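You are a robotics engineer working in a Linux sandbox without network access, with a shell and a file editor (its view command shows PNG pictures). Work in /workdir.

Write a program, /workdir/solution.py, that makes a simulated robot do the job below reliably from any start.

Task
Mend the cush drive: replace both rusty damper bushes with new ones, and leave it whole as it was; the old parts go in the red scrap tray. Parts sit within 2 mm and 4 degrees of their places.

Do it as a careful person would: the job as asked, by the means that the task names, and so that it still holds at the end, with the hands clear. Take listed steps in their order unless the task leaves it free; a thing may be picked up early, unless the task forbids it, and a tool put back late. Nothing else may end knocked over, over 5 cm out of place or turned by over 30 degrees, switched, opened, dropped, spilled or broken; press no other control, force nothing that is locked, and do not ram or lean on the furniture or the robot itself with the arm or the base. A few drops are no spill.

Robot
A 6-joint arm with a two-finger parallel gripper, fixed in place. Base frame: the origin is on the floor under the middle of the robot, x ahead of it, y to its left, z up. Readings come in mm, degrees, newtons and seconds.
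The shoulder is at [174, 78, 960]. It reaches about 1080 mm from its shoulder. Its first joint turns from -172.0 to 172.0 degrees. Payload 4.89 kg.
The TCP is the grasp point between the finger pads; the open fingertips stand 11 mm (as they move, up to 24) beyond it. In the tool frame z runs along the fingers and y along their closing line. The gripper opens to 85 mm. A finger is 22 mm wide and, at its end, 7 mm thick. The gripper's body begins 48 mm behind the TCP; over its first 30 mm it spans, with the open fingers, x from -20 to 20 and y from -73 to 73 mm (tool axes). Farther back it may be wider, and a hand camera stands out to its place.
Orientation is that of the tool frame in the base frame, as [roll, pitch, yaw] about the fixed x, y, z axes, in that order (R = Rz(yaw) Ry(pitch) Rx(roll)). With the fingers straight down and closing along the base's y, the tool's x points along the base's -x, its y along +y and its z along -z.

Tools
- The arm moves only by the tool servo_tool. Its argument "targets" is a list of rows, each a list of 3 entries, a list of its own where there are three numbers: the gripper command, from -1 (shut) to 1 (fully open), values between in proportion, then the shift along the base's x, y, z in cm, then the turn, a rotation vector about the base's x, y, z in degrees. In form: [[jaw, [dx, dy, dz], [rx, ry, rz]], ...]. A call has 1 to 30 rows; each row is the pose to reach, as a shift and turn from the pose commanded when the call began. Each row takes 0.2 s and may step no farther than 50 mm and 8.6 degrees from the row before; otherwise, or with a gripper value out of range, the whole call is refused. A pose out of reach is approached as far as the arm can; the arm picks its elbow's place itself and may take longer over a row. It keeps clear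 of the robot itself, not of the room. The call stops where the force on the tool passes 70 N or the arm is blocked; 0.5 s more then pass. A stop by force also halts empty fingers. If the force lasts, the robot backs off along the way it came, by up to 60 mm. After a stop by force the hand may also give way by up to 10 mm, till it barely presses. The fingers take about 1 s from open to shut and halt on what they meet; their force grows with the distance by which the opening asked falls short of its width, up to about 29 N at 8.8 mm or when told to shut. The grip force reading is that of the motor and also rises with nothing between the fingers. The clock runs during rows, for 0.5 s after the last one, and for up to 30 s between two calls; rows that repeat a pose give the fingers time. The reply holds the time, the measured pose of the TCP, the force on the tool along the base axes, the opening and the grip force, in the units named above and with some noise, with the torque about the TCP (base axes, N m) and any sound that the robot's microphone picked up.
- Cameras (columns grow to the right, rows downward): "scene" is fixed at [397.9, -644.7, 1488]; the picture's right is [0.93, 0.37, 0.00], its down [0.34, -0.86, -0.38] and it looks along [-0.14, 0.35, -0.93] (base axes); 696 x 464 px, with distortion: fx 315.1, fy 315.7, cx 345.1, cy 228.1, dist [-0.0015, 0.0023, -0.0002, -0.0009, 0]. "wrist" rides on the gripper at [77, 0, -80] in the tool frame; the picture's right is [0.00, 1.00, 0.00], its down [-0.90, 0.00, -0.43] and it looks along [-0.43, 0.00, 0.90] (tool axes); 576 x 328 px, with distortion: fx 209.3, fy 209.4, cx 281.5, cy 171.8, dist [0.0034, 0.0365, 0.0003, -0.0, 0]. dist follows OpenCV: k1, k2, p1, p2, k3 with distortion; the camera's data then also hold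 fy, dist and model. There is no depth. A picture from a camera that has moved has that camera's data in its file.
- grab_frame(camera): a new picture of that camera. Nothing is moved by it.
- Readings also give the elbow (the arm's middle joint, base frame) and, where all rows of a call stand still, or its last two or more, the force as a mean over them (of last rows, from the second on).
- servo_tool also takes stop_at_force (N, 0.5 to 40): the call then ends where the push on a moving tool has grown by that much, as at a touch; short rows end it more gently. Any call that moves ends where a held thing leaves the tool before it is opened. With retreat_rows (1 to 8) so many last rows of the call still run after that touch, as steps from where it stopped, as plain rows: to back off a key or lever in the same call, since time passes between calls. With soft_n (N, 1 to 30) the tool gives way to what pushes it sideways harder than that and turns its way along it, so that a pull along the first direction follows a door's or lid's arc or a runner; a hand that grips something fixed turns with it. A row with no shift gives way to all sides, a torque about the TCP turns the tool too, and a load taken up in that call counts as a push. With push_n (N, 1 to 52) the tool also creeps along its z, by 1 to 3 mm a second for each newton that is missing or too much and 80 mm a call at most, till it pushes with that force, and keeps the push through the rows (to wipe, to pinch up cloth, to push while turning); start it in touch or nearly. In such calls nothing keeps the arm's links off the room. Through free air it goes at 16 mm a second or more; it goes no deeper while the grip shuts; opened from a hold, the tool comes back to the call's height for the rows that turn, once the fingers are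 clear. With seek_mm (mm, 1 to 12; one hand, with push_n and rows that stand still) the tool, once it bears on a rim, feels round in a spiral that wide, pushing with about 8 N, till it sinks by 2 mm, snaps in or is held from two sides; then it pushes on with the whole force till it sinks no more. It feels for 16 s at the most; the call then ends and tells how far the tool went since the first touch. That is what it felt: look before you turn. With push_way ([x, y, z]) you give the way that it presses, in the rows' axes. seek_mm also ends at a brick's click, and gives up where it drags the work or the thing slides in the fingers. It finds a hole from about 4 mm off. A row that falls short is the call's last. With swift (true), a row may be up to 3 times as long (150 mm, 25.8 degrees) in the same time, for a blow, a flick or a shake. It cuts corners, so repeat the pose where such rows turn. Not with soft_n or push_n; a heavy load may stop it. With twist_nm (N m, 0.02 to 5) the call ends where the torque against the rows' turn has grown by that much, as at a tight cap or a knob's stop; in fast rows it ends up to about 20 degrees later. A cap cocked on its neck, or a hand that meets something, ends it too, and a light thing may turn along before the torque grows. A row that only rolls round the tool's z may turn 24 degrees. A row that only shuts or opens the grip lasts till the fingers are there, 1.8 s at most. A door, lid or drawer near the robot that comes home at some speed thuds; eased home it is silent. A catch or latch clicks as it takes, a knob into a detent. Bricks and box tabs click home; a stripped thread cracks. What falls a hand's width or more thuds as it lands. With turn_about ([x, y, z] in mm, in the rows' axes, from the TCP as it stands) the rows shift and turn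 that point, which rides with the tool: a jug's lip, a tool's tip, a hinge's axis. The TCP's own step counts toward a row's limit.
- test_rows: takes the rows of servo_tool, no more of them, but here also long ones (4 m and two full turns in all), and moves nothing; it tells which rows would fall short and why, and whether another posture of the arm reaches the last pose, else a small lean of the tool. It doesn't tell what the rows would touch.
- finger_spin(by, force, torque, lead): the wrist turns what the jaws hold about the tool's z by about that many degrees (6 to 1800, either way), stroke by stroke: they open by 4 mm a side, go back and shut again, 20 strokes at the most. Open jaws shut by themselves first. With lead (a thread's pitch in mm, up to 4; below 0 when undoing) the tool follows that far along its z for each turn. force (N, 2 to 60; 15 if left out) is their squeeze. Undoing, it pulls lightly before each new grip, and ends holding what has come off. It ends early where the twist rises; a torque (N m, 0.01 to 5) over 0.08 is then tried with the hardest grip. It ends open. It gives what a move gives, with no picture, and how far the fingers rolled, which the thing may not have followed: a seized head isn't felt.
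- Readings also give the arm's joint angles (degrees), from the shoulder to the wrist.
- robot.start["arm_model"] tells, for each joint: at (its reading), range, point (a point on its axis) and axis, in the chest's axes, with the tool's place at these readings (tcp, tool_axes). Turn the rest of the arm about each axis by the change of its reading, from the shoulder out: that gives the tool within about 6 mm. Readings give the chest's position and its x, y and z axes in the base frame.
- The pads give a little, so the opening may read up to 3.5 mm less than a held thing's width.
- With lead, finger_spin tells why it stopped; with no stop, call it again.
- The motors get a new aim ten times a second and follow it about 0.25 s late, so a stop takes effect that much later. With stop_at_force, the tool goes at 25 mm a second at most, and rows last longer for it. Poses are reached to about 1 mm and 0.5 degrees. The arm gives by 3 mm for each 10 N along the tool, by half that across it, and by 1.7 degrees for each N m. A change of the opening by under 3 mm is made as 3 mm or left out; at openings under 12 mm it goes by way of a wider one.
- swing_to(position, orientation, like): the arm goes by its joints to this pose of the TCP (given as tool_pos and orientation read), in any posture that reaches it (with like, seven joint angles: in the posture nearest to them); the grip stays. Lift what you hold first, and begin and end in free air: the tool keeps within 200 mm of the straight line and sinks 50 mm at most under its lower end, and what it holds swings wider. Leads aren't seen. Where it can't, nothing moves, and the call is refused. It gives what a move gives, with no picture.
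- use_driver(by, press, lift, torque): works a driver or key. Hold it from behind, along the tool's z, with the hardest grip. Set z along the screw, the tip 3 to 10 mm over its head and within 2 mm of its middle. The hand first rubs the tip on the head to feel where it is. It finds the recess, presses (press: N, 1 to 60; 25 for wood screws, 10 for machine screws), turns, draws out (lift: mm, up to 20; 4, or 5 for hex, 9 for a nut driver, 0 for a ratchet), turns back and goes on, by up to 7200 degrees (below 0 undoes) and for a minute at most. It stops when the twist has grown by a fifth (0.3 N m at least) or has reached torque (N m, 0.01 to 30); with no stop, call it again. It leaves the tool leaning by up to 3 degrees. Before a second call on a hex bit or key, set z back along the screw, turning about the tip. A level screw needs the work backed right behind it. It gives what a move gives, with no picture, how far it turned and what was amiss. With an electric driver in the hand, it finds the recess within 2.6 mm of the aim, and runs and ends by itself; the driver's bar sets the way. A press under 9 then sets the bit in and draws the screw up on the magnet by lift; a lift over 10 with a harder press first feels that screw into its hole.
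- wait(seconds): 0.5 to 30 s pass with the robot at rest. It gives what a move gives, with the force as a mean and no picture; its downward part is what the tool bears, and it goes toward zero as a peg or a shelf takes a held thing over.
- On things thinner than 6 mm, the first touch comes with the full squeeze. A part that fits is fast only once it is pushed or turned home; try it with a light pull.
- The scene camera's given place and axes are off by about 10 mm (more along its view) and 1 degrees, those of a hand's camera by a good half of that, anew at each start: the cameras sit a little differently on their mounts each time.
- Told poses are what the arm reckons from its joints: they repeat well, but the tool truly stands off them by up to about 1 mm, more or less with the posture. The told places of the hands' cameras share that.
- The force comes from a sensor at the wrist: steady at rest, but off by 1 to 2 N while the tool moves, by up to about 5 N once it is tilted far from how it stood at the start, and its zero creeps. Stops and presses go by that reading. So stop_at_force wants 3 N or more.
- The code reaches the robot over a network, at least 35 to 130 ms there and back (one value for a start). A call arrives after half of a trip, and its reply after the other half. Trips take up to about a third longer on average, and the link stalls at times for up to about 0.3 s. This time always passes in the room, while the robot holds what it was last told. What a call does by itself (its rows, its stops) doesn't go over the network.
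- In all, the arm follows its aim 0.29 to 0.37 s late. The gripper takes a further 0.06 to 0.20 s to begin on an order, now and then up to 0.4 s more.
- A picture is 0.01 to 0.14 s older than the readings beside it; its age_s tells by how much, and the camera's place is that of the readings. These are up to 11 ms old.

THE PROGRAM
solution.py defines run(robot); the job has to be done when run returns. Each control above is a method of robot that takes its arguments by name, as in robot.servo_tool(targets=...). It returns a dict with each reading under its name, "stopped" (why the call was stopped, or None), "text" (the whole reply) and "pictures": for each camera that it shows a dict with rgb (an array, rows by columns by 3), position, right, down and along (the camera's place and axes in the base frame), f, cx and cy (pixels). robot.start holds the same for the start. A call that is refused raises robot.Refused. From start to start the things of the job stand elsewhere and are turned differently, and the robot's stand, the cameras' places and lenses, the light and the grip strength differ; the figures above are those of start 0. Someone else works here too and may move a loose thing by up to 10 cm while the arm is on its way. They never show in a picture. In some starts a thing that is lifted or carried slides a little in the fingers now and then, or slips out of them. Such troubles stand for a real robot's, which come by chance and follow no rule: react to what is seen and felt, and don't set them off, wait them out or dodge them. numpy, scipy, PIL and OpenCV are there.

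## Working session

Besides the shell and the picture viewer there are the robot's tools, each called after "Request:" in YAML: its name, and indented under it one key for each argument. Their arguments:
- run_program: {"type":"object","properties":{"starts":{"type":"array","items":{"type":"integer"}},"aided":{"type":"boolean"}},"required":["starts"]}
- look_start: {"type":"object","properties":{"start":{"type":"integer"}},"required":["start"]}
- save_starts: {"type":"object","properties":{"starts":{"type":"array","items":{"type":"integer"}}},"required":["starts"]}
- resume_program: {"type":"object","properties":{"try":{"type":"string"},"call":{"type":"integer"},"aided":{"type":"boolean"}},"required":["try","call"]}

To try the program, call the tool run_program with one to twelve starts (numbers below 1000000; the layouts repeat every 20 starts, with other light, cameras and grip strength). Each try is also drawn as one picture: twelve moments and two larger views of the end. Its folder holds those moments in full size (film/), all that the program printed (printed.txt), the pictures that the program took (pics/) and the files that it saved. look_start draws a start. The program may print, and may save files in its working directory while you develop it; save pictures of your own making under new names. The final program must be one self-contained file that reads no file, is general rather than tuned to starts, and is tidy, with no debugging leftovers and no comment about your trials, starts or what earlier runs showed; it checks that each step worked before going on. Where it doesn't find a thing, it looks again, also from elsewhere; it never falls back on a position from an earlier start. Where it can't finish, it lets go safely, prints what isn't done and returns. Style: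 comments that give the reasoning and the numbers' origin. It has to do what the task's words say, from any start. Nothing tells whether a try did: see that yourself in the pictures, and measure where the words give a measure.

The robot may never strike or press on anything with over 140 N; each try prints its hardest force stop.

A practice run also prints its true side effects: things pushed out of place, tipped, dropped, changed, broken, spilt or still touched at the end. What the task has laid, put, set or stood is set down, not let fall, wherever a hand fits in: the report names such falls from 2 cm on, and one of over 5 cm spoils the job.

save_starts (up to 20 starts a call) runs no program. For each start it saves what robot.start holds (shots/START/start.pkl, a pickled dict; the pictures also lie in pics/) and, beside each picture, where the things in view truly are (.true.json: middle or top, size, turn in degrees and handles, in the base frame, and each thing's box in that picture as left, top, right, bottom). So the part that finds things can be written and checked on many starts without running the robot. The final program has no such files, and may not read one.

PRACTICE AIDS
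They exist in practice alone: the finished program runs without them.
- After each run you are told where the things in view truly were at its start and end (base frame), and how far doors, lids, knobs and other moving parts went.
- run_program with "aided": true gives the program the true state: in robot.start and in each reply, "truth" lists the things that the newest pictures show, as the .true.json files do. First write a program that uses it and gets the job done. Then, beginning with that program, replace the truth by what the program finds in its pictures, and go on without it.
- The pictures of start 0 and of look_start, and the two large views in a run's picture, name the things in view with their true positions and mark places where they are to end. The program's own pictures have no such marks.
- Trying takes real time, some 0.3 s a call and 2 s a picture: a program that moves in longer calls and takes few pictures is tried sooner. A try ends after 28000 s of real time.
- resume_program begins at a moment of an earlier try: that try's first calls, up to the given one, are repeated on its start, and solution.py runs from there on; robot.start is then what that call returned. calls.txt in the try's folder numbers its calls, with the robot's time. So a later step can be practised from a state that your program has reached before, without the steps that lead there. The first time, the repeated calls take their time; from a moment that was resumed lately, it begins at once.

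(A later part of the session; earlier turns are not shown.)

```bash
cd /workdir && sed -n 420,900p solution.py
```

```text
    for _ in range(2):
        terms, found, valid = [], [], []
        for own, (r, sign) in zip(np.eye(len(edges)), edges):
            read, seen = view.lookup(centre + (spokes @ axes.T)[:, None] * (r + along)[:, None])
            slope = sign * ndimage.gaussian_filter1d(read(view.grey, cv2.INTER_CUBIC), 3.0, order=1,
                                                     mode="nearest")
            crest = np.clip(slope - 0.6 * slope.max(1, keepdims=True), 0.0, None) + 1e-9
            found.append(crest @ along / crest.sum(1))
            valid.append(seen.all(1) & (slope.max(1) > 0.15))
            terms.append(np.column_stack([spokes[:, :2], np.tile(own, (len(spokes), 1))]))
        terms, found, valid = np.vstack(terms), np.concatenate(found), np.concatenate(valid)
        weight = valid.astype(float)
        for _ in range(6):
            fit = np.linalg.lstsq(terms * weight[:, None], found * weight, rcond=None)[0]
            miss = terms @ fit - found
            weight = valid / np.hypot(1.0, miss / 0.2)
        centre = centre + axes[:, :2] @ fit[:2]
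    return centre if score.max() > 0.38 and np.mean(valid & (abs(miss) < 0.5)) > 0.5 else None


def carrier_turn(views, boss):
    """Direction of a pin (they repeat every 90 degrees), from the bolt heads over the pins: the
    four gaps in the yellow."""
    angles = np.arange(0.0, 360.0, 1.0)
    spokes = np.array([heading(a) for a in angles])
    radii = POCKET_CIRCLE + np.arange(-5.0, 5.1, 1.0)
    grey = np.zeros(len(angles))
    for view in views:
        read, seen = view.lookup(boss - (DISC_DROP - 2.0) * UP + spokes[:, None] * radii[:, None])
        grey += (np.clip((0.5 - read(view.yellow)) / 0.3, 0, 1) * seen).mean(1)
    return float(np.degrees(np.angle(grey @ np.exp(4j * np.radians(angles)))) / 4)


def bare_bench(view):
    """Pixels that show the bench top: its green (grey things have none, the wooden bench is much
    warmer), and about as bright as their surroundings."""
    green = cv2.GaussianBlur((view.yellow - view.red) / 2, (0, 0), 1.0)
    warm = cv2.GaussianBlur((view.yellow + view.red) / 2, (0, 0), 1.0)
    bare = ((abs(green - 0.125) < 0.055) & (abs(warm) < 0.1)).astype(np.float32)
    for _ in range(2):
        around = (cv2.GaussianBlur(view.light * bare, (0, 0), 7.0)
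                  / np.maximum(cv2.GaussianBlur(bare, (0, 0), 7.0), 1e-3))
        bare *= abs(view.light - around) < 0.17
    return bare


def tray_red(view):
    """The tray is far redder (0.65 and more) than rust and has none of its yellow."""
    return ((view.red > 0.4) & (view.yellow < 0.25)).astype(np.float32)


def rust_brown(view):
    """Rust has red 0.25 to 0.6 and over half as much yellow; steel and rubber have neither, and
    wood is the yellower."""
    return ((view.red > 0.14) & (view.red < 0.7) & (view.yellow > 0.11)
            & (view.yellow < view.red + 0.03) & (view.yellow > 0.5 * view.red)).astype(np.float32)


def steel_grey(view):
    """Less than half of the bench's green, and neither warm nor cold."""
    return ((abs(view.yellow - view.red) < 0.13)
            & (abs(view.yellow + view.red) < 0.24)).astype(np.float32)


def rusty_share(view, top):
    """How much of a bush's top face at this place is rust."""
    spokes = np.array([heading(a) for a in range(0, 360, 10)])
    read, seen = view.lookup(top + spokes[:, None] * np.arange(9.0, 14.1)[:, None])
    return float((read(rust_brown(view)) * seen).sum() / max(seen.sum(), 1))


def find_spots(view, colour, around, half):
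    """Bush-sized spots of a colour on the level of `around`, the clearest first. The score is the
    share of the spot that is filled, less that of its surroundings; bushes have 0.7 and more."""
    cell = 2.0
    grid = level_grid(around, half, cell)
    read, seen = view.lookup(grid)
    radius = np.linalg.norm(level_grid(np.zeros(3), 2 * BUSH_R, cell), axis=-1)
    spot, ring = radius <= BUSH_R, (radius > 1.6 * BUSH_R) & (radius <= 2 * BUSH_R)
    score = correlate(read(colour(view)) * seen, spot / spot.sum() - ring / ring.sum())
    return [place for _, place in peaks(score, grid, 0.45, 28, 20)]


def find_bushes(views, z):
    """Tops of sound bushes at the height `z`, the clearest first."""
    found = []
    for view in views:
        grid = level_grid(at_height(view.tool[0], z), 300, 0.75)
        found += peaks(ring_scores(view, grid, BUSH_EDGES), grid, 0.4, 25)
    tops = []
    for _, top in sorted(found, key=lambda pair: -pair[0]):
        if all(apart(top, other) > 25 for other in tops):
            tops.append(top)
    return tops


def overlay(views, layer, grid):
    """Over the views that see each grid point: the sum of a layer's values, and their number."""
    total, count = np.zeros(grid.shape[:2]), np.zeros(grid.shape[:2])
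    for view in views:
        read, seen = view.lookup(grid)
        total += read(layer(view)) * seen
        count += seen
    return total, count


def find_tray(views, around, half, drive):
    """Best match of a red square at the height of the tray's rim: (centre, turn), or None.
    The drive's own dark red base plate is left out."""
    cell = 3.0
    grid = level_grid(around + TRAY_RIM * UP * 0.8, half, cell)
    total, count = overlay(views, tray_red, grid)
    red = (2 * total - count) / np.maximum(count, 1)
    red[np.linalg.norm((grid - drive)[..., :2], axis=-1) < 100] = -1.0
    patch = level_grid(np.zeros(3), 105, cell)
    best = (0.0, None)
    for angle in np.arange(0, 90, 3.0):
        out = np.maximum(abs(patch @ heading(angle)), abs(patch @ heading(angle + 90)))
        inside, border = out < TRAY_SIDE / 2, (out >= TRAY_SIDE / 2) & (out < TRAY_SIDE / 2 + 12)
        score = correlate(red, (inside * 1.0 - border) / (inside.sum() + border.sum()))
        if score.max() > best[0]:
            best = (score.max(), (at_height(grid[peak(score)], around[2]), angle))
    return best[1] if best[0] > 0.5 else None


class BenchMap:
    """What a few views tell about the bench round the drive, as a grid seen from above."""

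    CELL = 3.0

    def __init__(self, views, drive):
        self.views, self.drive = views, drive
        self.grid = level_grid(drive, 640, self.CELL)
        # A spot is free if any view shows the bench there. Specks are stains.
        total, _ = overlay(views, bare_bench, self.grid)
        taken = ndimage.binary_opening(total < 0.5, np.ones((3, 3)))
        labels, count = ndimage.label(taken)
        sizes = np.bincount(labels.ravel()) * self.CELL ** 2
        self.free = ~taken | (sizes[labels] < 250)
        # The bench is the convex outline of the large free area next to the drive.
        labels, count = ndimage.label(ndimage.binary_opening(self.free, np.ones((5, 5))))
        near = np.bincount(labels[self.distance(drive) < 250], minlength=count + 1)
        near[0] = 0
        cells = np.argwhere(np.isin(labels, np.flatnonzero(near >= 0.2 * max(near.max(), 1))))
        top = np.zeros(self.free.shape, np.uint8)
        if len(cells):
            cv2.fillConvexPoly(top, cv2.convexHull(cells[:, ::-1].astype(np.int32)), 1)
        self.top = top > 0

    def distance(self, point):
        return np.linalg.norm((self.grid - point)[..., :2], axis=-1)

    def room(self, allowed):
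        """For each cell, the distance to the nearest one that isn't allowed."""
        return ndimage.distance_transform_edt(allowed) * self.CELL

    def at(self, cells, point):
        column, row = np.clip((point - self.grid[0, 0])[:2] / self.CELL + 0.5, 0, len(cells) - 1)
        return cells[int(row), int(column)]


def silhouette(view, centre, axis, radius, height):
    """The pixels that a cylinder covers, as a mask."""
    frame = tilted(axis)
    circle = np.array([heading(a) for a in range(0, 360, 15)]) @ frame.T * radius
    rims = centre + np.vstack([circle + axis * height / 2, circle - axis * height / 2])
    mask = np.zeros(view.grey.shape, np.uint8)
    corners = cv2.convexHull(np.round(view.project(rims) * 16).astype(np.int32))
    return cv2.fillConvexPoly(mask, corners, 1, shift=4)


def pose_of(x):
    """A centre and an axis from five numbers: the place, and the lean about x and y."""
    return x[:3], turn([x[3], x[4], 0.0]) @ UP


def descend(cost, x, steps, tries):
    simplex = np.vstack([x, x + np.diag(steps)])
    return minimize(cost, x, method="Nelder-Mead",
                    options={"initial_simplex": simplex, "maxfev": tries, "xatol": 0.2})


def fit_sprocket(views, guess):
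    """Centre and axis of the disc whose silhouettes take in the most yellow and the least else."""
    layers = [np.clip((view.yellow - 0.42) / 0.15, -1, 1) * view.clear for view in views]

    def cost(x):
        masks = [silhouette(view, *pose_of(x), DISC_R - 4.0, 6.0) for view in views]
        return -sum(cv2.mean(layer, mask)[0] * cv2.countNonZero(mask)
                    for layer, mask in zip(layers, masks))

    x = np.append(guess, [0.0, 0.0])
    for tries in (80, 300):
        x = descend(cost, x, (5, 5, 5, 15, 15), tries).x
    return pose_of(x)


def cross_rays(views, points):
    """The point nearest to the lines of sight from each view through its point."""
    across, total = np.zeros((3, 3)), np.zeros(3)
    for view, point in zip(views, points):
        ray = point - view.pose()[0]
        drop = np.eye(3) - np.outer(ray, ray) / (ray @ ray)
        across, total = across + drop, total + drop @ point
    return np.linalg.solve(across, total)


def fit_carrier(views, sprocket):
    """The top of the carrier's boss and its axis, from three views round the sprocket, or None.
    The sprocket's outline gives the tilt to about 3 degrees, so less than 6 counts as level."""
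    centre, axis = fit_sprocket(views, sprocket)
    boss = centre + (DISC_DROP + 5.0) * axis
    if tilt_of(axis) < 6.0:
        axis = UP
    for search in (12.0, 3.0):
        rings = [(view, find_rings(view, boss, BOSS_EDGES, search, axis)) for view in views]
        rings = [(view, ring) for view, ring in rings if ring is not None]
        if len(rings) < 2:
            return None
        boss = cross_rays(*zip(*rings))
    return boss, axis


def edge_field(view):
    """Which way the edge at each pixel runs, as cosine and sine of twice its normal's angle.
    Steps of about 3 % a pixel count half, stronger ones in full."""
    logs = np.log(cv2.GaussianBlur(view.picture["rgb"].astype(np.float32), (0, 0), 0.8) + 6.0)
    dy, dx = np.gradient(logs, axis=(0, 1))
    weight = view.clear / ((dx * dx + dy * dy).sum(2) + 0.001)
    return [cv2.GaussianBlur(part.sum(2) * weight, (0, 0), 1.0)
            for part in (dx * dx - dy * dy, 2 * dx * dy)]


def bush_outline(eye, axis):
    """The lines that a bush at the origin shows to `eye`, as points and the steps along them."""
    end = axis * np.copysign(BUSH_H / 2, axis @ eye)
    side = np.cross(axis, eye) + 1e-6
    side /= np.linalg.norm(side)
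    front = np.cross(side, axis)

    def arc(radius, angles):
        spokes = np.cos(angles)[:, None] * front + np.sin(angles)[:, None] * side
        return radius * spokes, radius * np.cross(axis, spokes) * (angles[1] - angles[0])

    limit = np.arccos(BUSH_R / max(front @ eye, BUSH_R))
    rim, along = arc(BUSH_R, np.linspace(-limit, limit, 11))
    lines = [(rim - end, along)]
    if end @ (eye - end) > 0:
        for radius, count in ((BUSH_R, 24), (BUSH_EDGES[0][0], 12)):
            ring, steps = arc(radius, np.arange(count) * 2 * np.pi / count)
            lines.append((ring + end, steps))
    else:
        lines.append((rim + end, along))
    # The two sides, and between them the shading and highlights, which also run lengthwise.
    stations = np.linspace(-0.8, 0.8, 7)[:, None] * end
    for point, weight in zip(rim[[0, 3, 5, 7, 10]], (1.0, 0.4, 0.4, 0.4, 1.0)):
        lines.append((point + stations, np.tile(end * weight * 2 / 7, (7, 1))))
    return [np.vstack(part) for part in zip(*lines)]


def fit_bush(views, colour, guesses, taken):
    """(centre, axis) of a bush that lies any way up within 14 of a guessed centre, or None.
    A bush is nearly as wide as it is high, so it is its edges that tell the axis. Real ones score
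    0.42 to 0.7. `taken` are the centres of bushes that aren't meant."""
    fields = [edge_field(view) for view in views]

    def match(centres, axis):
        middle, total = centres.mean(0), 0.0
        for view, (cos2, sin2) in zip(views, fields):
            points, steps = bush_outline(view.pose()[0] - middle, axis)
            du, dv = (view.project(middle + points + steps) - view.project(middle + points)).T
            length = np.hypot(du, dv) + 1e-6
            read, _ = view.lookup(centres[:, None] + points)
            total = total + (read(cos2) @ ((dv * dv - du * du) / length)
                             - read(sin2) @ (2 * du * dv / length)) / length.sum()
        free = np.linalg.norm(centres[:, None] - taken, axis=-1).min(1) > 1.5 * BUSH_R
        return total / len(views) * free

    def refine(centre, axis):
        def cost(x):
            return ((x[2] - centre[2]) / 40) ** 2 - match(x[None, :3], pose_of(x)[1])[0]

        return descend(cost, np.concatenate([centre, lean_of(axis)[:2]]), (2, 2, 4, 10, 10), 150)

    axes = [turn(tilt * heading(angle)) @ UP
            for tilt, span, step in ((0, 1, 1), (30, 360, 60), (60, 360, 30), (90, 180, 20))
            for angle in range(0, span, step)]
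    rough = []
    for guess in guesses:
        centres = level_grid(guess, 14, 2.0).reshape(-1, 3)
        for axis in axes:
            scores = match(centres, axis)
            rough.append((scores.max(), centres[scores.argmax()], axis))
    rough.sort(key=lambda fit: -fit[0])
    best = min((refine(centre, axis) for _, centre, axis in rough[:6]), key=lambda fit: fit.fun)
    centre, axis = pose_of(best.x)
    share = np.mean([cv2.mean(colour(view), silhouette(view, centre, axis, BUSH_R, BUSH_H))[0]
                     for view in views])
    return (centre, axis * np.copysign(1.0, axis[2])) if best.fun < -0.38 and share > 0.4 else None


# ---------------------------------------------------------------------------------- the job

def square_reach(square, points):
    """How far out from the middle of a square (centre, turn) points lie, along its sides."""
    centre, angle = square
    offset = points - centre
    return np.maximum(abs(offset @ heading(angle)), abs(offset @ heading(angle + 90)))


# Points on the outside of the hand, open round a bush, in the tool's axes: fingertips, knuckles,
# body, camera and wrist.
HAND = np.vstack([box((-11, 11), (-33, 33), (21,)), box((-14, 14), (-45, 45), (-12,)),
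                  box((-20, 20), (-73, -36, 0, 36, 73), (-42,)), box((60, 100), (-25, 25), (-62,)),
                  box((-45, 45), (-45, 0, 45), (-110, -150, -190))])


class Job:
    def __init__(self, robot):
        self.robot, self.arm = robot, Arm(robot)
        wrist = robot.start["pictures"]["wrist"]
        self.mount = Mount(wrist, self.arm.pos, self.arm.axes)
        self.cast = colour_cast(wrist)
        self.drive = None         # the axle's foot, at the height of the bench top
        self.pins = None          # direction of the first pocket
        self.map = None
        self.stops = []           # places from above which the whole bench is seen
        self.tray = None          # its centre and turn
        self.spares = []          # tops of the new bushes that stand on the bench
        self.scrapped = []        # tops of the old ones in the tray
        self.carrier = None       # top of the boss while the carrier lies on the bench
        self.held = None          # top of the held part, in the tool's axes
        self.source = None        # where that top was, and the tool's axes, when it was gripped

    # ---- getting about, and looking

    def above(self, point, height):
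        """The spot `height` over the bench top at this place."""
        return at_height(point, self.drive[2] + height)

    def cross_to(self, point, axes):
        """Up, across and only then down, to the crossing height over `point`."""
        arm = self.arm
        z = max(self.drive[2] + CROSSING, point[2] + 60.0)
        arm.rise(z)
        if arm.aim[2] > z + 10.0:
            arm.approach(arm.within_reach(at_height(point, arm.aim[2])), axes)
        arm.approach(arm.within_reach(at_height(point, z)), axes)

    def look(self, laden=False):
        arm = self.arm
        picture = self.robot.grab_frame(camera="wrist")["pictures"]["wrist"]
        return View(picture, self.cast, self.mount, (arm.pos, arm.axes), arm.opening, laden)

    def look_down_on(self, point, z, spin=0.0):
        """A wide view from the TCP height `z`. The camera looks 25 degrees forward and the fingers
        hide the picture's lower part, so the tool stands a little short of the point."""
        arm = self.arm
        yaw = arm.easy_yaw(point) + spin
        arm.rise(z, 30.0)
        arm.open(85)
        stand = arm.within_reach(at_height(point + 40 * heading(yaw), z))
        arm.approach(stand, pointing_down(yaw), 45.0)
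        return self.look()

    def look_round(self, point):
        """Three views from different sides, to place something of unknown height."""
        views = []
        for spin in (-70, 0, 70):
            self.cross_to(point + 50 * UP, pointing_down(self.arm.easy_yaw(point) + spin))
            self.arm.open(85)
            views.append(self.look())
        return views

    # ---- finding the drive, and with it the camera's true place on the hand

    def find_drive(self):
        """The sprocket's centre to about 10 mm."""
        arm = self.arm
        heights = arm.base[2] + np.arange(-260.0, 20.0, 20.0)
        scene = self.robot.start["pictures"]["scene"]
        contrast, seen = find_sprocket(View(scene, colour_cast(scene)), arm.base, 1000, heights)
        # If the fixed camera doesn't show it, the hand looks round the robot.
        start = bearing(arm.pos - arm.base)
        sweep = sorted(range(-120, 121, 40), key=lambda angle: abs(angle - start))
        guesses = [seen] if contrast > 0.25 else []
        guesses += [arm.base + 620 * heading(angle) for angle in sweep]
        for guess in guesses:
            # The leaflets on the benches reach to about 50 over the shoulder; the tips stay above.
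            picture = self.look_down_on(guess, arm.base[2] + 100.0).picture
            self.cast = colour_cast(picture)
            view = View(picture, self.cast, self.mount, (arm.pos, arm.axes))
            contrast, seen = find_sprocket(view, guess, 350, heights)
            if contrast > 0.25:
                view = self.look_down_on(seen, seen[2] + 200)
                contrast, seen = find_sprocket(view, seen, 150, seen[2] + np.arange(-45, 46, 5))
                if contrast > 0.25:
                    return seen
        raise GiveUp("the cush drive wasn't found")

    def adjust(self, views, boss, height_error):
        """Fit the camera's mount and the boss's place to its sightings from all `views`."""
        for search in (22.0, 3.0):
            rings = [(view, find_rings(view, boss, BOSS_EDGES, search)) for view in views]
            sightings = [(view, view.project(ring)) for view, ring in rings if ring is not None]
            if len(sightings) < 6:
                return None
            level = boss[2]

            def misses(x):
                # Weights: 0.2 pixel a sighting; the mount is told to about 5 mm and 0.6 degrees.
                self.mount.correction = x[:6]
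                off = [(view.project(x[6:]) - pixel) / 0.2 for view, pixel in sightings]
                return np.concatenate(off + [x[:3] / 5, x[3:6] / 0.6, [(x[8] - level) / height_error]])

            fit = least_squares(misses, np.concatenate([self.mount.correction, boss]),
                                loss="soft_l1", f_scale=2.0)
            self.mount.correction, boss = fit.x[:6], fit.x[6:]
        return boss

    def measure_drive(self):
        """Sight the boss from all round, which also shows how the camera sits on the hand. With
        the tool upright the pictures can't tell the camera's height from the boss's, so the
        fingertips then feel for the sprocket."""
        arm = self.arm
        for _ in range(2):
            boss, views = self.find_drive() + DISC_DROP * UP, []
            for spin, back, side, up in ((0, 0, 0, 120), (-80, 0, -50, 95), (-80, 0, 0, 55),
                                         (0, -60, 0, 60), (80, 0, 0, 55), (80, 0, 50, 95),
                                         (40, 10, 0, 110), (0, 0, 0, 50)):
                axes = pointing_down(arm.easy_yaw(boss) + spin)
                arm.approach(arm.within_reach(boss + axes @ [back, side, -up]), axes)
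                views.append(self.look())
                if len(views) == 1:
                    heights = boss[2] - DISC_DROP + np.arange(-21, 22, 3)
                    boss = find_sprocket(views[0], boss, 120, heights)[1] + DISC_DROP * UP
            boss = self.adjust(views, boss, 30.0)
            if boss is None:
                continue
            self.pins = carrier_turn(views, boss)
            felt = self.touch_carrier(boss, self.carrier_axes(boss, UP, self.pins), 25.0)
            arm.rise(arm.aim[2] + 45)
            if felt is not None:
                self.mount.correction[2] -= felt - boss[2]
                boss = self.adjust(views, at_height(boss, felt), 0.1)
                if boss is not None:
                    self.drive = boss - BOSS_SEATED * UP
                    return
        raise GiveUp("the carrier's boss can't be made out")

    # ---- the bench

    def sweep(self, spin):
        """Views from above, going on to wherever most of the bench is still far from one."""
        arm = self.arm
        views, self.stops = [], [self.drive]
        disc = np.linalg.norm(level_grid(np.zeros(3), 150, BenchMap.CELL), axis=-1) < 150
        while len(views) < min(len(self.stops), 7):
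            views.append(self.look_down_on(self.stops[-1], self.drive[2] + OVERVIEW, spin))
            bench = BenchMap(views, self.drive)
            wanted = ((bench.room(~(bench.free & bench.top)) < 20) & (bench.distance(self.drive) < 540)
                      & (bench.distance(arm.base) < arm.reach(self.drive[2] + 60)))
            for stop in self.stops:
                wanted &= bench.distance(stop) > 150
            gain = correlate(wanted, disc / disc.sum()) * wanted
            if gain.max() > 0.15:
                self.stops.append(bench.grid[peak(gain)])
        return views

    def survey(self):
        """Map the bench and find the tray and the new bushes, from other sides too if need be."""
        views = []
        for spin in (0, 80, -80):
            views += self.sweep(spin)
            self.map = BenchMap(views, self.drive)
            self.tray = find_tray(views, self.drive, 620, self.drive)
            self.spares = [top for top in find_bushes(views, self.drive[2] + BUSH_H)
                           if self.map.at(self.map.top, top) and self.may_be_spare(top)]
            if self.tray and len(self.spares) >= 2:
                break
        if not self.tray:
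```

```bash
cd /workdir && sed -n 900,1447p solution.py
```

```text
        if not self.tray:
            raise GiveUp("the scrap tray wasn't found")

    def may_be_spare(self, top):
        """Within reach, and not a ring on the drive or the carrier."""
        arm = self.arm
        return (apart(top, arm.base) < arm.reach(top[2] + 36) + 10 and apart(top, self.drive) > HUB_R
                and (self.carrier is None or apart(top, self.carrier) > DISC_R))

    def posts(self):
        """The known things as (place, radius, height); the tray's rim is a row of thin posts."""
        posts = [(self.drive, HUB_R + 4, BUSH_SEATED), (self.drive, 8.0, AXLE_TOP)]
        if self.carrier is not None:
            posts += [(self.carrier, DISC_R, CARRIER_H - DISC_DROP), (self.carrier, BOSS_R, CARRIER_H)]
        posts += [(top, BUSH_R, top[2] - self.drive[2]) for top in self.spares + self.scrapped]
        centre, angle = self.tray
        for side in angle + np.arange(0, 360, 90):
            posts += [(centre + TRAY_SIDE / 2 * heading(side) + along * heading(side + 90), 3.0, TRAY_RIM)
                      for along in range(-60, 61, 15)]
        return posts

    def crowding(self, tcp, axes):
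        """Summed squares of how much nearer than 15 the hand would come to each known thing."""
        points, total = tcp + HAND @ axes.T, 0.0
        for place, radius, height in self.posts():
            gaps = np.maximum(np.linalg.norm((points - place)[:, :2], axis=1) - radius,
                              points[:, 2] - self.drive[2] - height)
            total += max(15.0 - gaps.min(), 0.0) ** 2
        return total

    def roomiest_axes(self, tcp, yaws=None):
        """Of these yaws, or of any, the one with the most room for the hand, else the easiest."""
        easy = self.arm.easy_yaw(tcp)
        spins = np.arange(-120, 121, 15) if yaws is None else wrap(np.array(yaws) - easy)
        return pointing_down(easy + min(spins, key=lambda spin: abs(spin) / 4
                                        + self.crowding(tcp, pointing_down(easy + spin))))

    def parking_place(self, avoid):
        """The nearest roomy spot for the carrier. Its pins need bench under them; its sprocket
        may hang over the bench's edge, but must leave the fingers room round the new bushes."""
        bench, arm = self.map, self.arm
        taken = bench.top & ~bench.free
        taken |= square_reach(self.tray, bench.grid) < TRAY_SIDE / 2 + 6
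        taken |= square_reach((self.drive, self.pins + 45), bench.grid) < HUB_R + 4
        room = np.minimum(bench.room(~taken) - DISC_R, bench.room(bench.top) - POCKET_CIRCLE - 22)
        for place in self.spares + avoid:
            room = np.minimum(room, bench.distance(place) - DISC_R - BUSH_R - 12)
        out = bench.distance(arm.base)
        room[out > arm.reach(self.drive[2] + CROSSING) - 5] = -1e3
        # Beyond the drive stand the leaflets, so going farther out costs extra.
        score = (np.minimum(room, 25.0) + 20.0 * np.minimum(room - 3.0, 0.0)
                 - bench.distance(self.drive) / 25.0
                 - np.maximum(out - apart(self.drive, arm.base) - 60, 0) / 8.0)
        # Parallax makes things look wider on the map than they are: 10 of overlap is still room.
        score[room < -10.0] = -1e4
        for _, place in peaks(score, bench.grid, -1e3, 20.0, 25):
            # A little to spare, because at its very limit the arm may or may not get there.
            beyond = place + 10.0 * heading(bearing(place - self.drive))
            if arm.can_reach(self.above(beyond, CROSSING), arm.aim_axes):
                return place
        raise GiveUp("there is no room for the carrier on the bench")

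    # ---- gripping and setting down

    def close_on(self, top, width, edges=None, axis=UP):
        """With the fingers round its place: grip the part if it is still there, and note how it
        sits in the hand. Where it has rings, they are looked for before and after."""
        arm = self.arm
        opening = arm.jaw

        def sight():
            return find_rings(self.look(), top, edges, 4.0, axis) if edges else top

        if sight() is not None and arm.shut_on(width):
            seen = sight()
            if seen is not None:
                self.held, self.source = arm.axes.T @ (seen - arm.pos), (seen, arm.aim_axes)
                return True
        arm.open(opening)
        return False

    def carry(self, goal, axes):
        """Take the held part to above the TCP place `goal`. It keeps low, rising only for what is
        in its way, so that it can't fall far if it slips."""
        arm, bench = self.arm, self.map
        radius, height = (DISC_R, CARRIER_H) if arm.holding > 2 * BUSH_R else (BUSH_R, BUSH_H)
        # A bush may stand anywhere by now. Other things on the map have an unknown height; the 40
        # round the known ones is their own parallax.
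        posts = self.posts()
        unknown = bench.top & ~bench.free & (square_reach(self.tray, bench.grid) > TRAY_SIDE / 2)
        for place, size, _ in posts + [(self.source[0], radius, height)]:
            unknown &= bench.distance(place) > size + 40
        room = bench.room(~unknown)

        def level(point):
            heights = [top for place, size, top in posts if apart(point, place) < size + radius + 14]
            return max(heights + [AXLE_TOP if bench.at(room, point) < radius else BUSH_H])

        path = np.linspace(arm.aim, goal, int(apart(arm.aim, goal) / 5) + 2)
        levels = [level(point) for point in path]
        levels = np.maximum(levels[:-1], levels[1:])
        # What falls on the hub's edge is thrown about, so the hand neither halts nor turns there.
        levels[levels >= BUSH_SEATED] = levels.max()
        for leg in np.flatnonzero(np.diff(levels, append=-1.0)):
            z = self.drive[2] + levels[leg] + HEADROOM + height + self.held[2]
            if z < arm.aim[2] - 3.0:
                arm.go(at_height(arm.aim, z), step=15.0)
            arm.rise(z, 8.0)
            arm.approach(arm.within_reach(at_height(path[leg + 1], z)),
                         axes if levels[leg] == levels.min() else None, 20.0)

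    def lower(self, top, axes, force):
        """Carry the held part over to where its top belongs, and lower it till it bears.
        Returns how far the hand stands too high: by an obstacle, or by the part's having slid."""
        arm = self.arm
        seat = top - axes @ self.held
        self.carry(seat, axes)
        arm.go(at_height(seat, min(arm.aim[2], seat[2] + 50.0)), axes, 15.0)
        arm.feel(seat - 8 * UP, force)
        return arm.pos[2] - seat[2]

    def ease_in(self, top, axes, entry, enough):
        """Ease the held part into its hole, toward where its top is at `top`. It meets the hole's
        mouth `entry` above that, and is in once it is no more than `enough` above."""
        arm = self.arm
        goal = top - axes @ self.held
        self.carry(goal, axes)
        arm.go(goal + (entry + HEADROOM) * UP, axes, 15.0)
        arm.travel(goal + (entry + 1.5) * UP, axes, 0.4, stop_at_force=3.0)
        lowest, stalls = arm.pos[2], 0
        while stalls < 16:
            stopped = arm.creep(goal[2])
            if arm.pos[2] < goal[2] + enough:
                return True
            stalls = 0 if arm.pos[2] < lowest - 1.0 else stalls + 1
            lowest = min(lowest, arm.pos[2])
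            if stopped:
                # On the chamfer, 1.8 wide, each touch brings it nearer. If touches gain nothing it
                # stands on the flat rim, and places round the goal are tried.
                spot = arm.pos
                if stalls > 2 and stalls % 2:
                    spot = goal + (1.0 + 0.1 * stalls) * heading(69.0 * stalls)
                arm.travel(at_height(spot, arm.pos[2] + 1.5), axes, 2.5)
        return False

    def let_go(self):
        arm = self.arm
        arm.open(arm.opening + 14)
        arm.rise(self.drive[2] + CROSSING)

    def put_back(self):
        self.lower(*self.source, 8.0)
        self.let_go()

    def withdraw(self):
        """After giving up: whatever is still held goes back where it came from."""
        try:
            if self.arm.holding:
                self.put_back()
        except (GiveUp, Slipped, self.robot.Refused):
            print("The last part couldn't be put back.")

    # ---- the carrier

    def carrier_axes(self, boss, axis, pins):
        """The easiest yaw at which the fingers come down between the bolt heads; if the carrier
        leans, the one at which they meet its sprocket at the same height."""
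        easy = self.arm.easy_yaw(boss)
        if tilt_of(axis):
            return pointing_down(easy + wrap(bearing(axis) - easy, 180.0))
        return pointing_down(easy + wrap(pins + 45 - easy, 90.0))

    def touch_carrier(self, boss, axes, doubt):
        """Touch the sprocket on both sides of the boss. Returns the height of the boss's top."""
        arm = self.arm
        touch = boss + (tip_reach(55) - DISC_DROP) * UP
        arm.open(55)
        arm.go(touch + (doubt + 25) * UP, axes)
        if arm.feel(touch - doubt * UP, 4.0):
            return arm.pos[2] - tip_reach(arm.opening) + DISC_DROP
        return None

    def locate_carrier(self, around):
        """The carrier as it lies now: the top of its boss, its axis and the direction of a pin."""
        heights = self.drive[2] + np.arange(30.0, 141.0, 10.0)
        for place in [around, around] + self.stops:
            view = self.look_down_on(place, self.drive[2] + OVERVIEW)
            contrast, sprocket = find_sprocket(view, place, 320, heights)
            if contrast > 0.25:
                views = self.look_round(sprocket)
                pose = fit_carrier(views, sprocket)
                if pose:
                    # Of the four alike pins, the one nearest to where the first one was.
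                    pins = self.pins + wrap(carrier_turn(views, pose[0]) - self.pins, 90.0)
                    return (*pose, pins)
        raise GiveUp("the carrier wasn't found with its boss upward")

    def grip_carrier(self, boss, axis, pins):
        arm = self.arm
        middle = boss - DISC_DROP / 2 * (axis - UP)
        axes = self.carrier_axes(boss, axis, pins)
        self.cross_to(middle, axes)
        felt = self.touch_carrier(middle, axes, 8.0)
        # A touch as high as the boss's top means that it is no longer between the fingers.
        if felt is None or felt > boss[2] + 12.0:
            return False
        # As they shut, the tips reach on by 2.
        arm.go(arm.aim + 2.0 * UP)
        self.carrier = None
        return self.close_on(boss if tilt_of(axis) else at_height(boss, felt), 2 * BOSS_R, BOSS_EDGES, axis)

    def park_carrier(self):
        """Set the held carrier on the bench; elsewhere, if it meets something on the way down."""
        arm, avoid = self.arm, []
        for _ in range(3):
            place = self.parking_place(avoid)
            if self.lower(self.above(place, CARRIER_H), arm.aim_axes, 10.0) < 26.0:
                self.let_go()
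                return
            avoid.append(place)
        raise GiveUp("the carrier can't be set down on the bench")

    def take_off_carrier(self):
        pose = (self.above(self.drive, BOSS_SEATED), UP, self.pins)
        for _ in range(6):
            parked = False
            try:
                if self.grip_carrier(*pose):
                    self.park_carrier()
                    parked = True
            except Slipped:
                self.let_go()
            boss, axis, _ = pose = self.locate_carrier(self.arm.aim)
            if parked and not tilt_of(axis) and boss[2] - self.drive[2] < CARRIER_H + 10.0:
                self.carrier = boss
                return
        raise GiveUp("the carrier wouldn't stay in the fingers")

    def carrier_is_home(self, boss, axis, pins):
        """Within half of what the task allows, the height by touch, after a press if it is proud."""
        arm = self.arm
        seat = self.above(self.drive, BOSS_SEATED)
        if tilt_of(axis) or apart(boss, seat) > 1.5 or abs(pins - self.pins) > 3 or boss[2] > seat[2] + 15:
            return False
        axes = self.carrier_axes(seat, UP, pins)
        self.cross_to(seat, axes)
        felt = self.touch_carrier(seat, axes, 5.0)
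        if felt is not None and felt > seat[2] + 1.0:
            arm.feel(arm.aim - 20 * UP, 25.0)
            felt = self.touch_carrier(seat, axes, 5.0)
        arm.rise(self.drive[2] + CROSSING)
        return felt is not None and abs(felt - seat[2]) < 1.2

    def put_on_carrier(self):
        arm = self.arm
        pose = self.locate_carrier(self.carrier)
        for _ in range(6):
            boss, axis, pins = pose
            try:
                if self.grip_carrier(*pose):
                    axes = turn((self.pins - pins) * UP) @ arm.aim_axes
                    # The axle enters 39 over the seat, the pins enter the bushes 21 over it.
                    seat = self.above(self.drive, BOSS_SEATED)
                    if not tilt_of(axis) and self.ease_in(seat, axes, 39.0, 16.0):
                        arm.feel(arm.aim - 22 * UP, 10.0)
                        self.let_go()
                    else:
                        self.park_carrier()
            except Slipped:
                self.let_go()
            pose = self.locate_carrier(arm.aim)
            if self.carrier_is_home(*pose):
                return
        raise GiveUp("the carrier wouldn't go home")

    # ---- the bushes

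    def pocket(self, index):
        """The top of a bush that is home in this pocket."""
        return self.above(self.drive + POCKET_CIRCLE * heading(self.pins + 90 * index), BUSH_SEATED)

    def pocket_axes(self, index):
        """The fingers close along the pockets' circle, where the axle leaves them room."""
        easy = self.arm.easy_yaw(self.drive)
        return pointing_down(easy + wrap(self.pins + 90 * index - easy, 180.0))

    def inspect(self):
        """What each pocket holds. The camera stands nearly over the axle, which then hides none."""
        arm = self.arm
        axes = pointing_down(arm.easy_yaw(self.drive))
        self.cross_to(self.drive - 50 * axes[:, 0], axes)
        arm.open(85)
        view = self.look()
        states = ["rusty" if rusty_share(view, top) > 0.4
                  else "empty" if find_rings(view, top, BUSH_EDGES, 3.0) is None else "sound"
                  for top in map(self.pocket, range(4))]
        return states

    def grip_bush(self, top, axes, depth, edges=None):
        arm = self.arm
        arm.open(48)
        arm.go(top + 36 * UP, axes)
        if arm.feel(top + (tip_reach(2 * BUSH_R) - depth) * UP, 5.0):
            # The tips have met something. If they are well down the bush's sides, that will do.
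            if arm.pos[2] - tip_reach(48) > top[2] - 11.0:
                return False
            arm.go(arm.aim + 2.5 * UP)
        return self.close_on(top, 2 * BUSH_R, edges)

    def grip_in_pocket(self, index):
        top, axes = self.pocket(index), self.pocket_axes(index)
        self.cross_to(top, axes)
        return self.grip_bush(top, axes, OLD_GRIP)

    def look_in_tray(self):
        """Find the tray afresh, and the rusty bushes in it. Returns how many there are."""
        arm = self.arm
        for spin in (0, 70, -70):
            centre = self.tray[0]
            axes = pointing_down(arm.easy_yaw(centre) + spin)
            self.cross_to(centre - 20 * axes[:, 0], axes)
            view = self.look(laden=bool(arm.holding))
            tray = find_tray([view], centre, 200, self.drive)
            if tray:
                spots = find_spots(view, rust_brown, self.above(tray[0], TRAY_FLOOR + BUSH_H - 3), 110)
                self.scrapped = [spot for spot in spots if square_reach(tray, spot) < TRAY_SIDE / 2 - 8]
                self.tray = tray
                return len(self.scrapped)
        raise GiveUp("the scrap tray is no longer found")

    def set_in_tray(self):
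        """Stand the held bush in the tray, away from what is in it already."""
        arm = self.arm
        for _ in range(3):
            centre = self.tray[0]
            easy = arm.easy_yaw(centre)
            away = bearing(centre - self.scrapped[0]) if self.scrapped else easy + 180
            top = self.above(centre + 24 * heading(away), TRAY_FLOOR + BUSH_H)
            # It can have slid by the depth of the grip; on the rim it would stand 22 high.
            if self.lower(top, pointing_down(easy + wrap(away - easy, 180.0)), 4.0) < 16.0:
                self.let_go()
                return
            self.look_in_tray()
        raise GiveUp("the old bush can't be set down in the tray")

    def take_spare(self):
        """Take the first of the new bushes off the list and grip it. It may have been moved, so it
        is sought afresh, first widely and then from close by."""
        arm = self.arm
        last = self.spares.pop(0)
        for _ in range(4):
            self.cross_to(last, pointing_down(arm.easy_yaw(last)))
            arm.open(85)
            tops = [top for top in find_bushes([self.look()], last[2])
                    if apart(top, last) < 150 and self.may_be_spare(top)]
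            if not tops:
                return False
            last = tops[np.argmin([apart(top, last) for top in tops])]
            self.spares = [other for other in self.spares if apart(other, last) > 25]
            axes = self.roomiest_axes(last)
            self.cross_to(last, axes)
            arm.approach(arm.within_reach(last + 60 * UP))
            top = find_rings(self.look(), last, BUSH_EDGES, 8.0)
            if top is not None and self.grip_bush(top, axes, NEW_GRIP, BUSH_EDGES):
                return True
        return False

    def press_bush(self, index):
        """Press on the bush in a pocket with the fingertips. Returns how much too high it then
        stands; in an empty pocket they go on to 4 too low."""
        arm = self.arm
        touch = self.pocket(index) + tip_reach(20) * UP
        arm.rise(touch[2] + 40)
        arm.open(20)
        arm.go(touch + 40 * UP, self.pocket_axes(index))
        arm.feel(touch - 4 * UP, 4.0)
        if arm.pos[2] > touch[2] + 1.0:
            arm.feel(touch - 6 * UP, 15.0)
            arm.go(arm.aim + 8 * UP)
            arm.feel(touch - 4 * UP, 4.0)
        return arm.pos[2] - touch[2]

    def insert(self, index):
        """Put the held bush into an empty pocket. The fingers bring it in till their tips are
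        just over the hub, and it slips the rest of the way, about 9, by its own weight."""
        arm = self.arm
        entry = BUSH_H - NEW_GRIP - 1.0
        top = self.above(self.pocket(index), POCKET_RIM + BUSH_H - entry)
        if not self.ease_in(top, self.pocket_axes(index), entry, entry - 5.0):
            self.put_back()
            self.spares.append(self.source[0])
            return False
        arm.creep(top[2] + tip_reach(2 * BUSH_R) - NEW_GRIP)
        arm.open(46)
        return abs(self.press_bush(index)) < 1.5

    # ---- a bush that has got away

    def other_bushes(self):
        """Centres of the bushes that are accounted for."""
        tops = [self.pocket(index) for index in range(4)] + self.spares + self.scrapped
        return np.array(tops) - BUSH_H / 2 * UP

    def stray_on_hub(self, colour):
        """It would lie in a hollow between the pockets, or across them."""
        guesses = [self.above(self.drive + 46 * heading(angle), height)
                   for angle in range(0, 360, 30) for height in (80, 88, 96)]
        views = self.look_round(self.above(self.drive, POCKET_RIM))
        return fit_bush(views, colour, guesses, self.other_bushes())

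    def stray_on_bench(self, colour):
        """Spots of the bush's colour are looked at closely, where there were none at the outset.
        It may lie on the bench, in the tray, on its rim or on the sprocket."""
        bench = self.map
        likely = bench.room(~(bench.free & bench.top)) < 12.0
        likely |= (bench.distance(self.drive) < HUB_R + 60) | (square_reach(self.tray, bench.grid) < 100)
        likely &= (bench.distance(self.drive) > HUB_R) & (bench.distance(self.carrier) > BOSS_R + 8)
        for spin in (0, 80, -80):
            tried = list(self.other_bushes())
            for stop in [self.drive, self.tray[0], self.source[0]] + self.stops[1:]:
                view = self.look_down_on(stop, self.drive[2] + OVERVIEW, spin)
                for spot in find_spots(view, colour, self.above(stop, BUSH_R), 260):
                    if bench.at(likely, spot) and all(apart(spot, other) > 22 for other in tried):
                        tried.append(spot)
                        ray = view.pose()[0] - spot
                        guesses = [spot + ray / ray[2] * up for up in (1, 13, 25, 37)]
                        stray = fit_bush(self.look_round(spot), colour, guesses, self.other_bushes())
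                        if stray:
                            return stray
        raise GiveUp("a bush is missing")

    def grip_stray(self, centre, axis):
        """Grip it across its axis, with the tips 6 beyond that. One that has rolled up against
        something leaves no room for a finger there, and is gripped by its ends."""
        top, tilt = centre + BUSH_R * UP, tilt_of(axis)
        across = bearing(axis) + np.array([0, 180])
        ways = [None] if tilt < 15 else [across] if tilt < 80 else [across, across + 90]
        for yaws in ways:
            axes = self.roomiest_axes(top, yaws)
            self.cross_to(top, axes)
            if self.grip_bush(top, axes, BUSH_R + 6.0):
                return True
        return False

    def stand_up(self, axis):
        """Stand the held bush, whose axis this is, on a free spot. The hand leans by up to 60 for
        that, camera upward; the bush does the rest, as it falls upright from within 45. One that
        is held by its ends is only laid down, where the next grip has room."""
        arm, bench = self.arm, self.map
        x, y, z = arm.axes.T @ axis
        tilt = np.degrees(np.arctan2(x, -z)) % 180
        lean = min(tilt, 60.0) if tilt < 100 and abs(y) < 0.5 else 0.0
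        room = bench.room(bench.free & bench.top)
        for place, radius, _ in self.posts():
            room = np.minimum(room, bench.distance(place) - radius)
        # Farther out than the drive, the camera could meet a leaflet.
        room[(room < 35) | (bench.distance(arm.base) > apart(self.drive, arm.base) + 60)] = -1e4
        score = np.minimum(room, 60) - bench.distance(arm.aim) / 20
        for _, place in peaks(score, bench.grid, -1e3, 30.0, 20):
            top = self.above(place, BUSH_H)
            # The wrist leans toward the robot, but not straight at it, where its joint ends.
            for yaw in arm.easy_yaw(place) + np.array([135, -135]):
                axes = turn(-lean * heading(yaw + 90)) @ pointing_down(yaw)
                if self.crowding(top, axes) == 0:
                    self.carry(top, pointing_down(yaw))
                    if arm.approach(arm.aim, axes) and tilt_of(-arm.axes[:, 2]) > lean - 5:
                        self.lower(top, axes, 5.0)
                        self.let_go()
                        self.spares.insert(0, top)
                        return
                    arm.approach(arm.aim, pointing_down(yaw))
        raise GiveUp("there is no room to stand a bush up")

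    # ---- changing the bushes

    def scrap_bush(self, index):
        """Take the rusty bush from this pocket to the tray. If it slips, it is picked up again,
        wherever it has landed."""
        before, stray = len(self.scrapped), None
        for _ in range(6):
            try:
                if self.grip_stray(*stray) if stray else self.grip_in_pocket(index):
                    self.set_in_tray()
                    if self.look_in_tray() > before:
                        return
            except Slipped:
                self.let_go()
            stray = self.stray_on_hub(rust_brown)
            if not stray and self.inspect()[index] != "rusty":
                stray = self.stray_on_bench(rust_brown)
        raise GiveUp("an old bush wouldn't go into the tray")

    def recover_spare(self, index):
        """A new bush is unaccounted for: find it and stand it on the bench again. True if it
        turns out to be home in its pocket."""
        stray = self.stray_on_hub(steel_grey)
        if not stray:
            proud = self.press_bush(index)
            if abs(proud) < 1.5:
                return True
            if proud > 0:
                stray = self.pocket(index) + (proud - BUSH_H / 2) * UP, UP
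        stray = stray or self.stray_on_bench(steel_grey)
        if self.grip_stray(*stray):
            self.stand_up(stray[1])
        return False

    def renew_bush(self, index, wanted):
        """Bring a new bush into this pocket, one of `wanted` that are empty."""
        for _ in range(10):
            try:
                if len(self.spares) < wanted:
                    if self.recover_spare(index):
                        return
                elif self.take_spare() and self.insert(index):
                    return
            except Slipped:
                self.let_go()
        raise GiveUp("a new bush wouldn't go home")

    def swap_bushes(self):
        self.look_in_tray()
        worn = [index for index, state in enumerate(self.inspect()) if state == "rusty"]
        if len(worn) != 2:
            raise GiveUp("the two rusty bushes can't be made out")
        for index in worn:
            self.scrap_bush(index)
        for count, index in enumerate(worn):
            self.renew_bush(index, len(worn) - count)
        if set(self.inspect()) != {"sound"}:
            raise GiveUp("not every pocket holds a sound bush")


def run(robot):
    job = Job(robot)
    steps = [("finding the drive", job.measure_drive),
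             ("finding the tray and the new bushes", job.survey),
             ("taking off the sprocket carrier", job.take_off_carrier),
             ("changing the bushes", job.swap_bushes),
             ("putting the carrier back on", job.put_on_carrier)]
    try:
        while steps:
            steps[0][1]()
            steps.pop(0)
        print("Done: both bushes are changed and the carrier is home.")
    except (GiveUp, robot.Refused) as why:
        print(f"Not done: {', '.join(name for name, _ in steps)}; {why}.")
        job.withdraw()
```

```bash
cd /workdir && awk 'length>100{print FILENAME": "FNR": "length": "$0}' dev/parts/[1-7]*.py | grep -v '# DEV'; python3 -m pyflakes solution.py 2>&1 | head; grep -n '# DEV' dev/parts/[1-7]*.py; cat dev/ed.py; cat dev/s.sh dev/s2.sh
```

```text
dev/parts/10_head.py: 29: 103: CROSSING = 195.0          # TCP height for the empty hand; it is also that of the carrier over the axle
dev/parts/50_job.py: 113: 103:                 return np.concatenate(off + [x[:3] / 5, x[3:6] / 0.6, [(x[8] - level) / height_error]])
dev/parts/50_job.py: 161: 103:             wanted = ((bench.room(~(bench.free & bench.top)) < 20) & (bench.distance(self.drive) < 540)
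dev/parts/50_job.py: 187: 101:         return (apart(top, arm.base) < arm.reach(top[2] + 36) + 10 and apart(top, self.drive) > HUB_R
dev/parts/50_job.py: 194: 103:             posts += [(self.carrier, DISC_R, CARRIER_H - DISC_DROP), (self.carrier, BOSS_R, CARRIER_H)]
dev/parts/50_job.py: 198: 106:             posts += [(centre + TRAY_SIDE / 2 * heading(side) + along * heading(side + 90), 3.0, TRAY_RIM)
dev/parts/50_job.py: 277: 101:             heights = [top for place, size, top in posts if apart(point, place) < size + radius + 14]
dev/parts/50_job.py: 394: 108:         return self.close_on(boss if tilt_of(axis) else at_height(boss, felt), 2 * BOSS_R, BOSS_EDGES, axis)
dev/parts/50_job.py: 424: 101:         """Within half of what the task allows, the height by touch, after a press if it is proud."""
dev/parts/50_job.py: 427: 107:         if tilt_of(axis) or apart(boss, seat) > 1.5 or abs(pins - self.pins) > 3 or boss[2] > seat[2] + 15:
dev/parts/50_job.py: 511: 103:                 spots = find_spots(view, rust_brown, self.above(tray[0], TRAY_FLOOR + BUSH_H - 3), 110)
dev/parts/50_job.py: 512: 104:                 self.scrapped = [spot for spot in spots if square_reach(tray, spot) < TRAY_SIDE / 2 - 8]
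dev/parts/50_job.py: 603: 105:         likely |= (bench.distance(self.drive) < HUB_R + 60) | (square_reach(self.tray, bench.grid) < 100)
dev/parts/50_job.py: 614: 101:                         stray = fit_bush(self.look_round(spot), colour, guesses, self.other_bushes())
python3.13: No module named pyflakes
dev/parts/30_view.py:192:    QUALITY.append((round(float(score.max()), 2), round(float(np.mean(valid & (abs(miss) < 0.5))), 2), fit[2:].round(2).tolist()))  # DEV
dev/parts/40_find.py:61:    QUALITY.append(('spots', [round(s, 2) for s, _ in peaks(score, grid, 0.2, 28)]))  # DEV
dev/parts/40_find.py:75:            QUALITY.append(('bush', top.round().tolist(), round(_, 2)))  # DEV
dev/parts/40_find.py:105:    QUALITY.append(('tray', round(float(best[0]), 2)))  # DEV
dev/parts/45_fit.py:52:    QUALITY.append(('fit', boss.round(1).tolist(), round(tilt_of(axis), 1)))  # DEV
dev/parts/45_fit.py:139:    QUALITY.append(('stray', round(-best.fun, 2), round(share, 2), centre.round(1).tolist(), round(tilt_of(axis)), round(bearing(axis))))  # DEV
dev/parts/50_job.py:118:            print('adjust', len(sightings), fit.x.round(2).tolist(), np.std(fit.fun[:-7]).round(2))  # DEV
dev/parts/50_job.py:240:                print('park', place.round(), room[peak(-bench.distance(place))].round())  # DEV
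dev/parts/50_job.py:301:        print('lower', (arm.pos - seat).round(1))  # DEV
dev/parts/50_job.py:315:            print('ease', (arm.pos - goal).round(1), stopped)  # DEV
dev/parts/50_job.py:378:                    print('carrier', (pose[0] - self.drive).round(1), tilt_of(pose[1]), pins - self.pins)  # DEV
dev/parts/50_job.py:436:        print('felt', None if felt is None else felt - seat[2])  # DEV
dev/parts/50_job.py:482:        print(states)  # DEV
dev/parts/50_job.py:567:        print('pressed', arm.pos[2] - touch[2])  # DEV
dev/parts/50_job.py:653:                    print('stand', top.round(), lean, yaw - arm.easy_yaw(place))  # DEV
def sub(path, old, new):
    s=open(path).read(); assert s.count(old)==1,(path,old,s.count(old)); open(path,'w').write(s.replace(old,new))
def between(path,a,b,new):
    s=open(path).read(); assert s.count(a)==1,(a,s.count(a)); i=s.index(a); j=s.index(b,i) if b else len(s); open(path,'w').write(s[:i]+new+s[j:])
P='/workdir/dev/parts/'
H,A,V,F,T,J,DEV=[P+n for n in ('10_head.py','20_arm.py','30_view.py','40_find.py','45_fit.py','50_job.py','90_dev.py')]
#!/bin/bash
cd /workdir; for r in runs/$1_*; do echo -n "${r#runs/}: "; grep -E "^(${2:-ease|pressed|lower|felt|carrier|park|bias|Not})" $r/dev.txt | sed -E 's/([0-9]\.[0-9])[0-9]+/\1/g; s/ +/ /g; s/ True/T/; s/ False/F/; s/^ease //' | tr '\n' ';'; echo; done
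#!/bin/bash
cd /workdir; for r in runs/$1_start${2:-*}; do echo "${r#runs/}: "; grep -oE "^DROP.*|\('stray'[^]]*\][^)]*\)|^stand.*|^pressed.{6}|^Not.*|^lower.*" $r/dev.txt | sed -E "s/np\.float64//g; s/[()']//g; s/ +/ /g; s/,//g; s/^DROP/\n  DROP/" | tr '\n' ';' | sed 's/;  DROP/\n  DROP/g'; echo; done
```

```bash
cd /workdir && ls runs | grep ^030; dev/s2.sh 030 | head -80; ls runs/030_start110
```

```text
030_start110
030_start111
030_start112
030_start113
030_start114
030_start115
030_start116
030_start117
030_start118
030_start119
030_start120
030_start76
030_start110: 
lower [ 0.4 0.4 -0.4];stray 0.32 0.0 [258.3 736.1 833.6] 28 155;lower [-0.4 -0.1 0. ];lower [ 0. -0.2 1.9];pressed 0.197;pressed -0.00;lower [-0. -0.2 13.3];
030_start111: 
lower [ 0.3 -0.6 0.1];lower [-0.2 -0.5 -0.2];lower [ 0. -0.3 -0.1];pressed 0.243;pressed 0.343;
030_start112: 
lower [-0.3 -0.1 -0.1];lower [ 0.1 -0.4 0.2];lower [-0. 0.1 3.8];pressed -0.02;pressed 0.079;
030_start113: 
lower [-0.3 -0. -0. ];lower [ 0.3 0.4 -0. ];lower [ 0.2 -0.3 0.3];pressed 0.171;pressed 0.171;
030_start114: 
lower [ 0.4 -0. 8.7];lower [0.3 0.1 5.5];stray 0.32 0.0 [604.4 285.8 833.1] 18 97;lower [ 0.1 0.1 -1.1];stray 0.64 0.67 [673.3 -103.9 758.3] 3 130;pressed 0.143;pressed 0.243;
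030_start115: 
lower [ 0.3 0.2 -0.2];lower [ 0.4 -0.1 -0.5];lower [ 0. -0. -0.3];pressed 0.346;pressed 0.146;
030_start116: 
lower [0.5 0.1 0.1];lower [ 0.2 -0.2 0.1];lower [ 0.3 -0.1 0.1];pressed 0.245;pressed 0.245;
030_start117: 
lower [-0.2 0.2 -0.1];lower [ 0.4 -0.3 0.1];lower [-0. 0.4 -0.4];pressed 0.248;pressed 0.148;
030_start118: 
lower [-0.1 0.5 -0. ];lower [-0.3 -0. -0.3];lower [ 0.2 -0.5 0. ];pressed 0.545;pressed 0.445;
030_start119: 
lower [ 0. -0. 0.1];stray 0.32 0.0 [552.9 287.3 830.5] 25 102;lower [-0.4 0.6 -8.4];lower [ 0.1 -0.3 0.4];pressed 0.470;pressed 0.270;
030_start120: 
lower [ 0.1 -0.3 3.5];lower [ 0.7 -0.1 0.3];lower [0.7 0.1 0. ];pressed 0.144;pressed 0.244;
030_start76: 
lower [-0.2 -0.2 -0.3];lower [-0.4 0.2 -0.1];lower [ 0.1 -0.2 -0.4];pressed 0.149;pressed 0.049;
calls.txt
dev.txt
film
film.png
log.pkl
pics
printed.txt
solution.py
```

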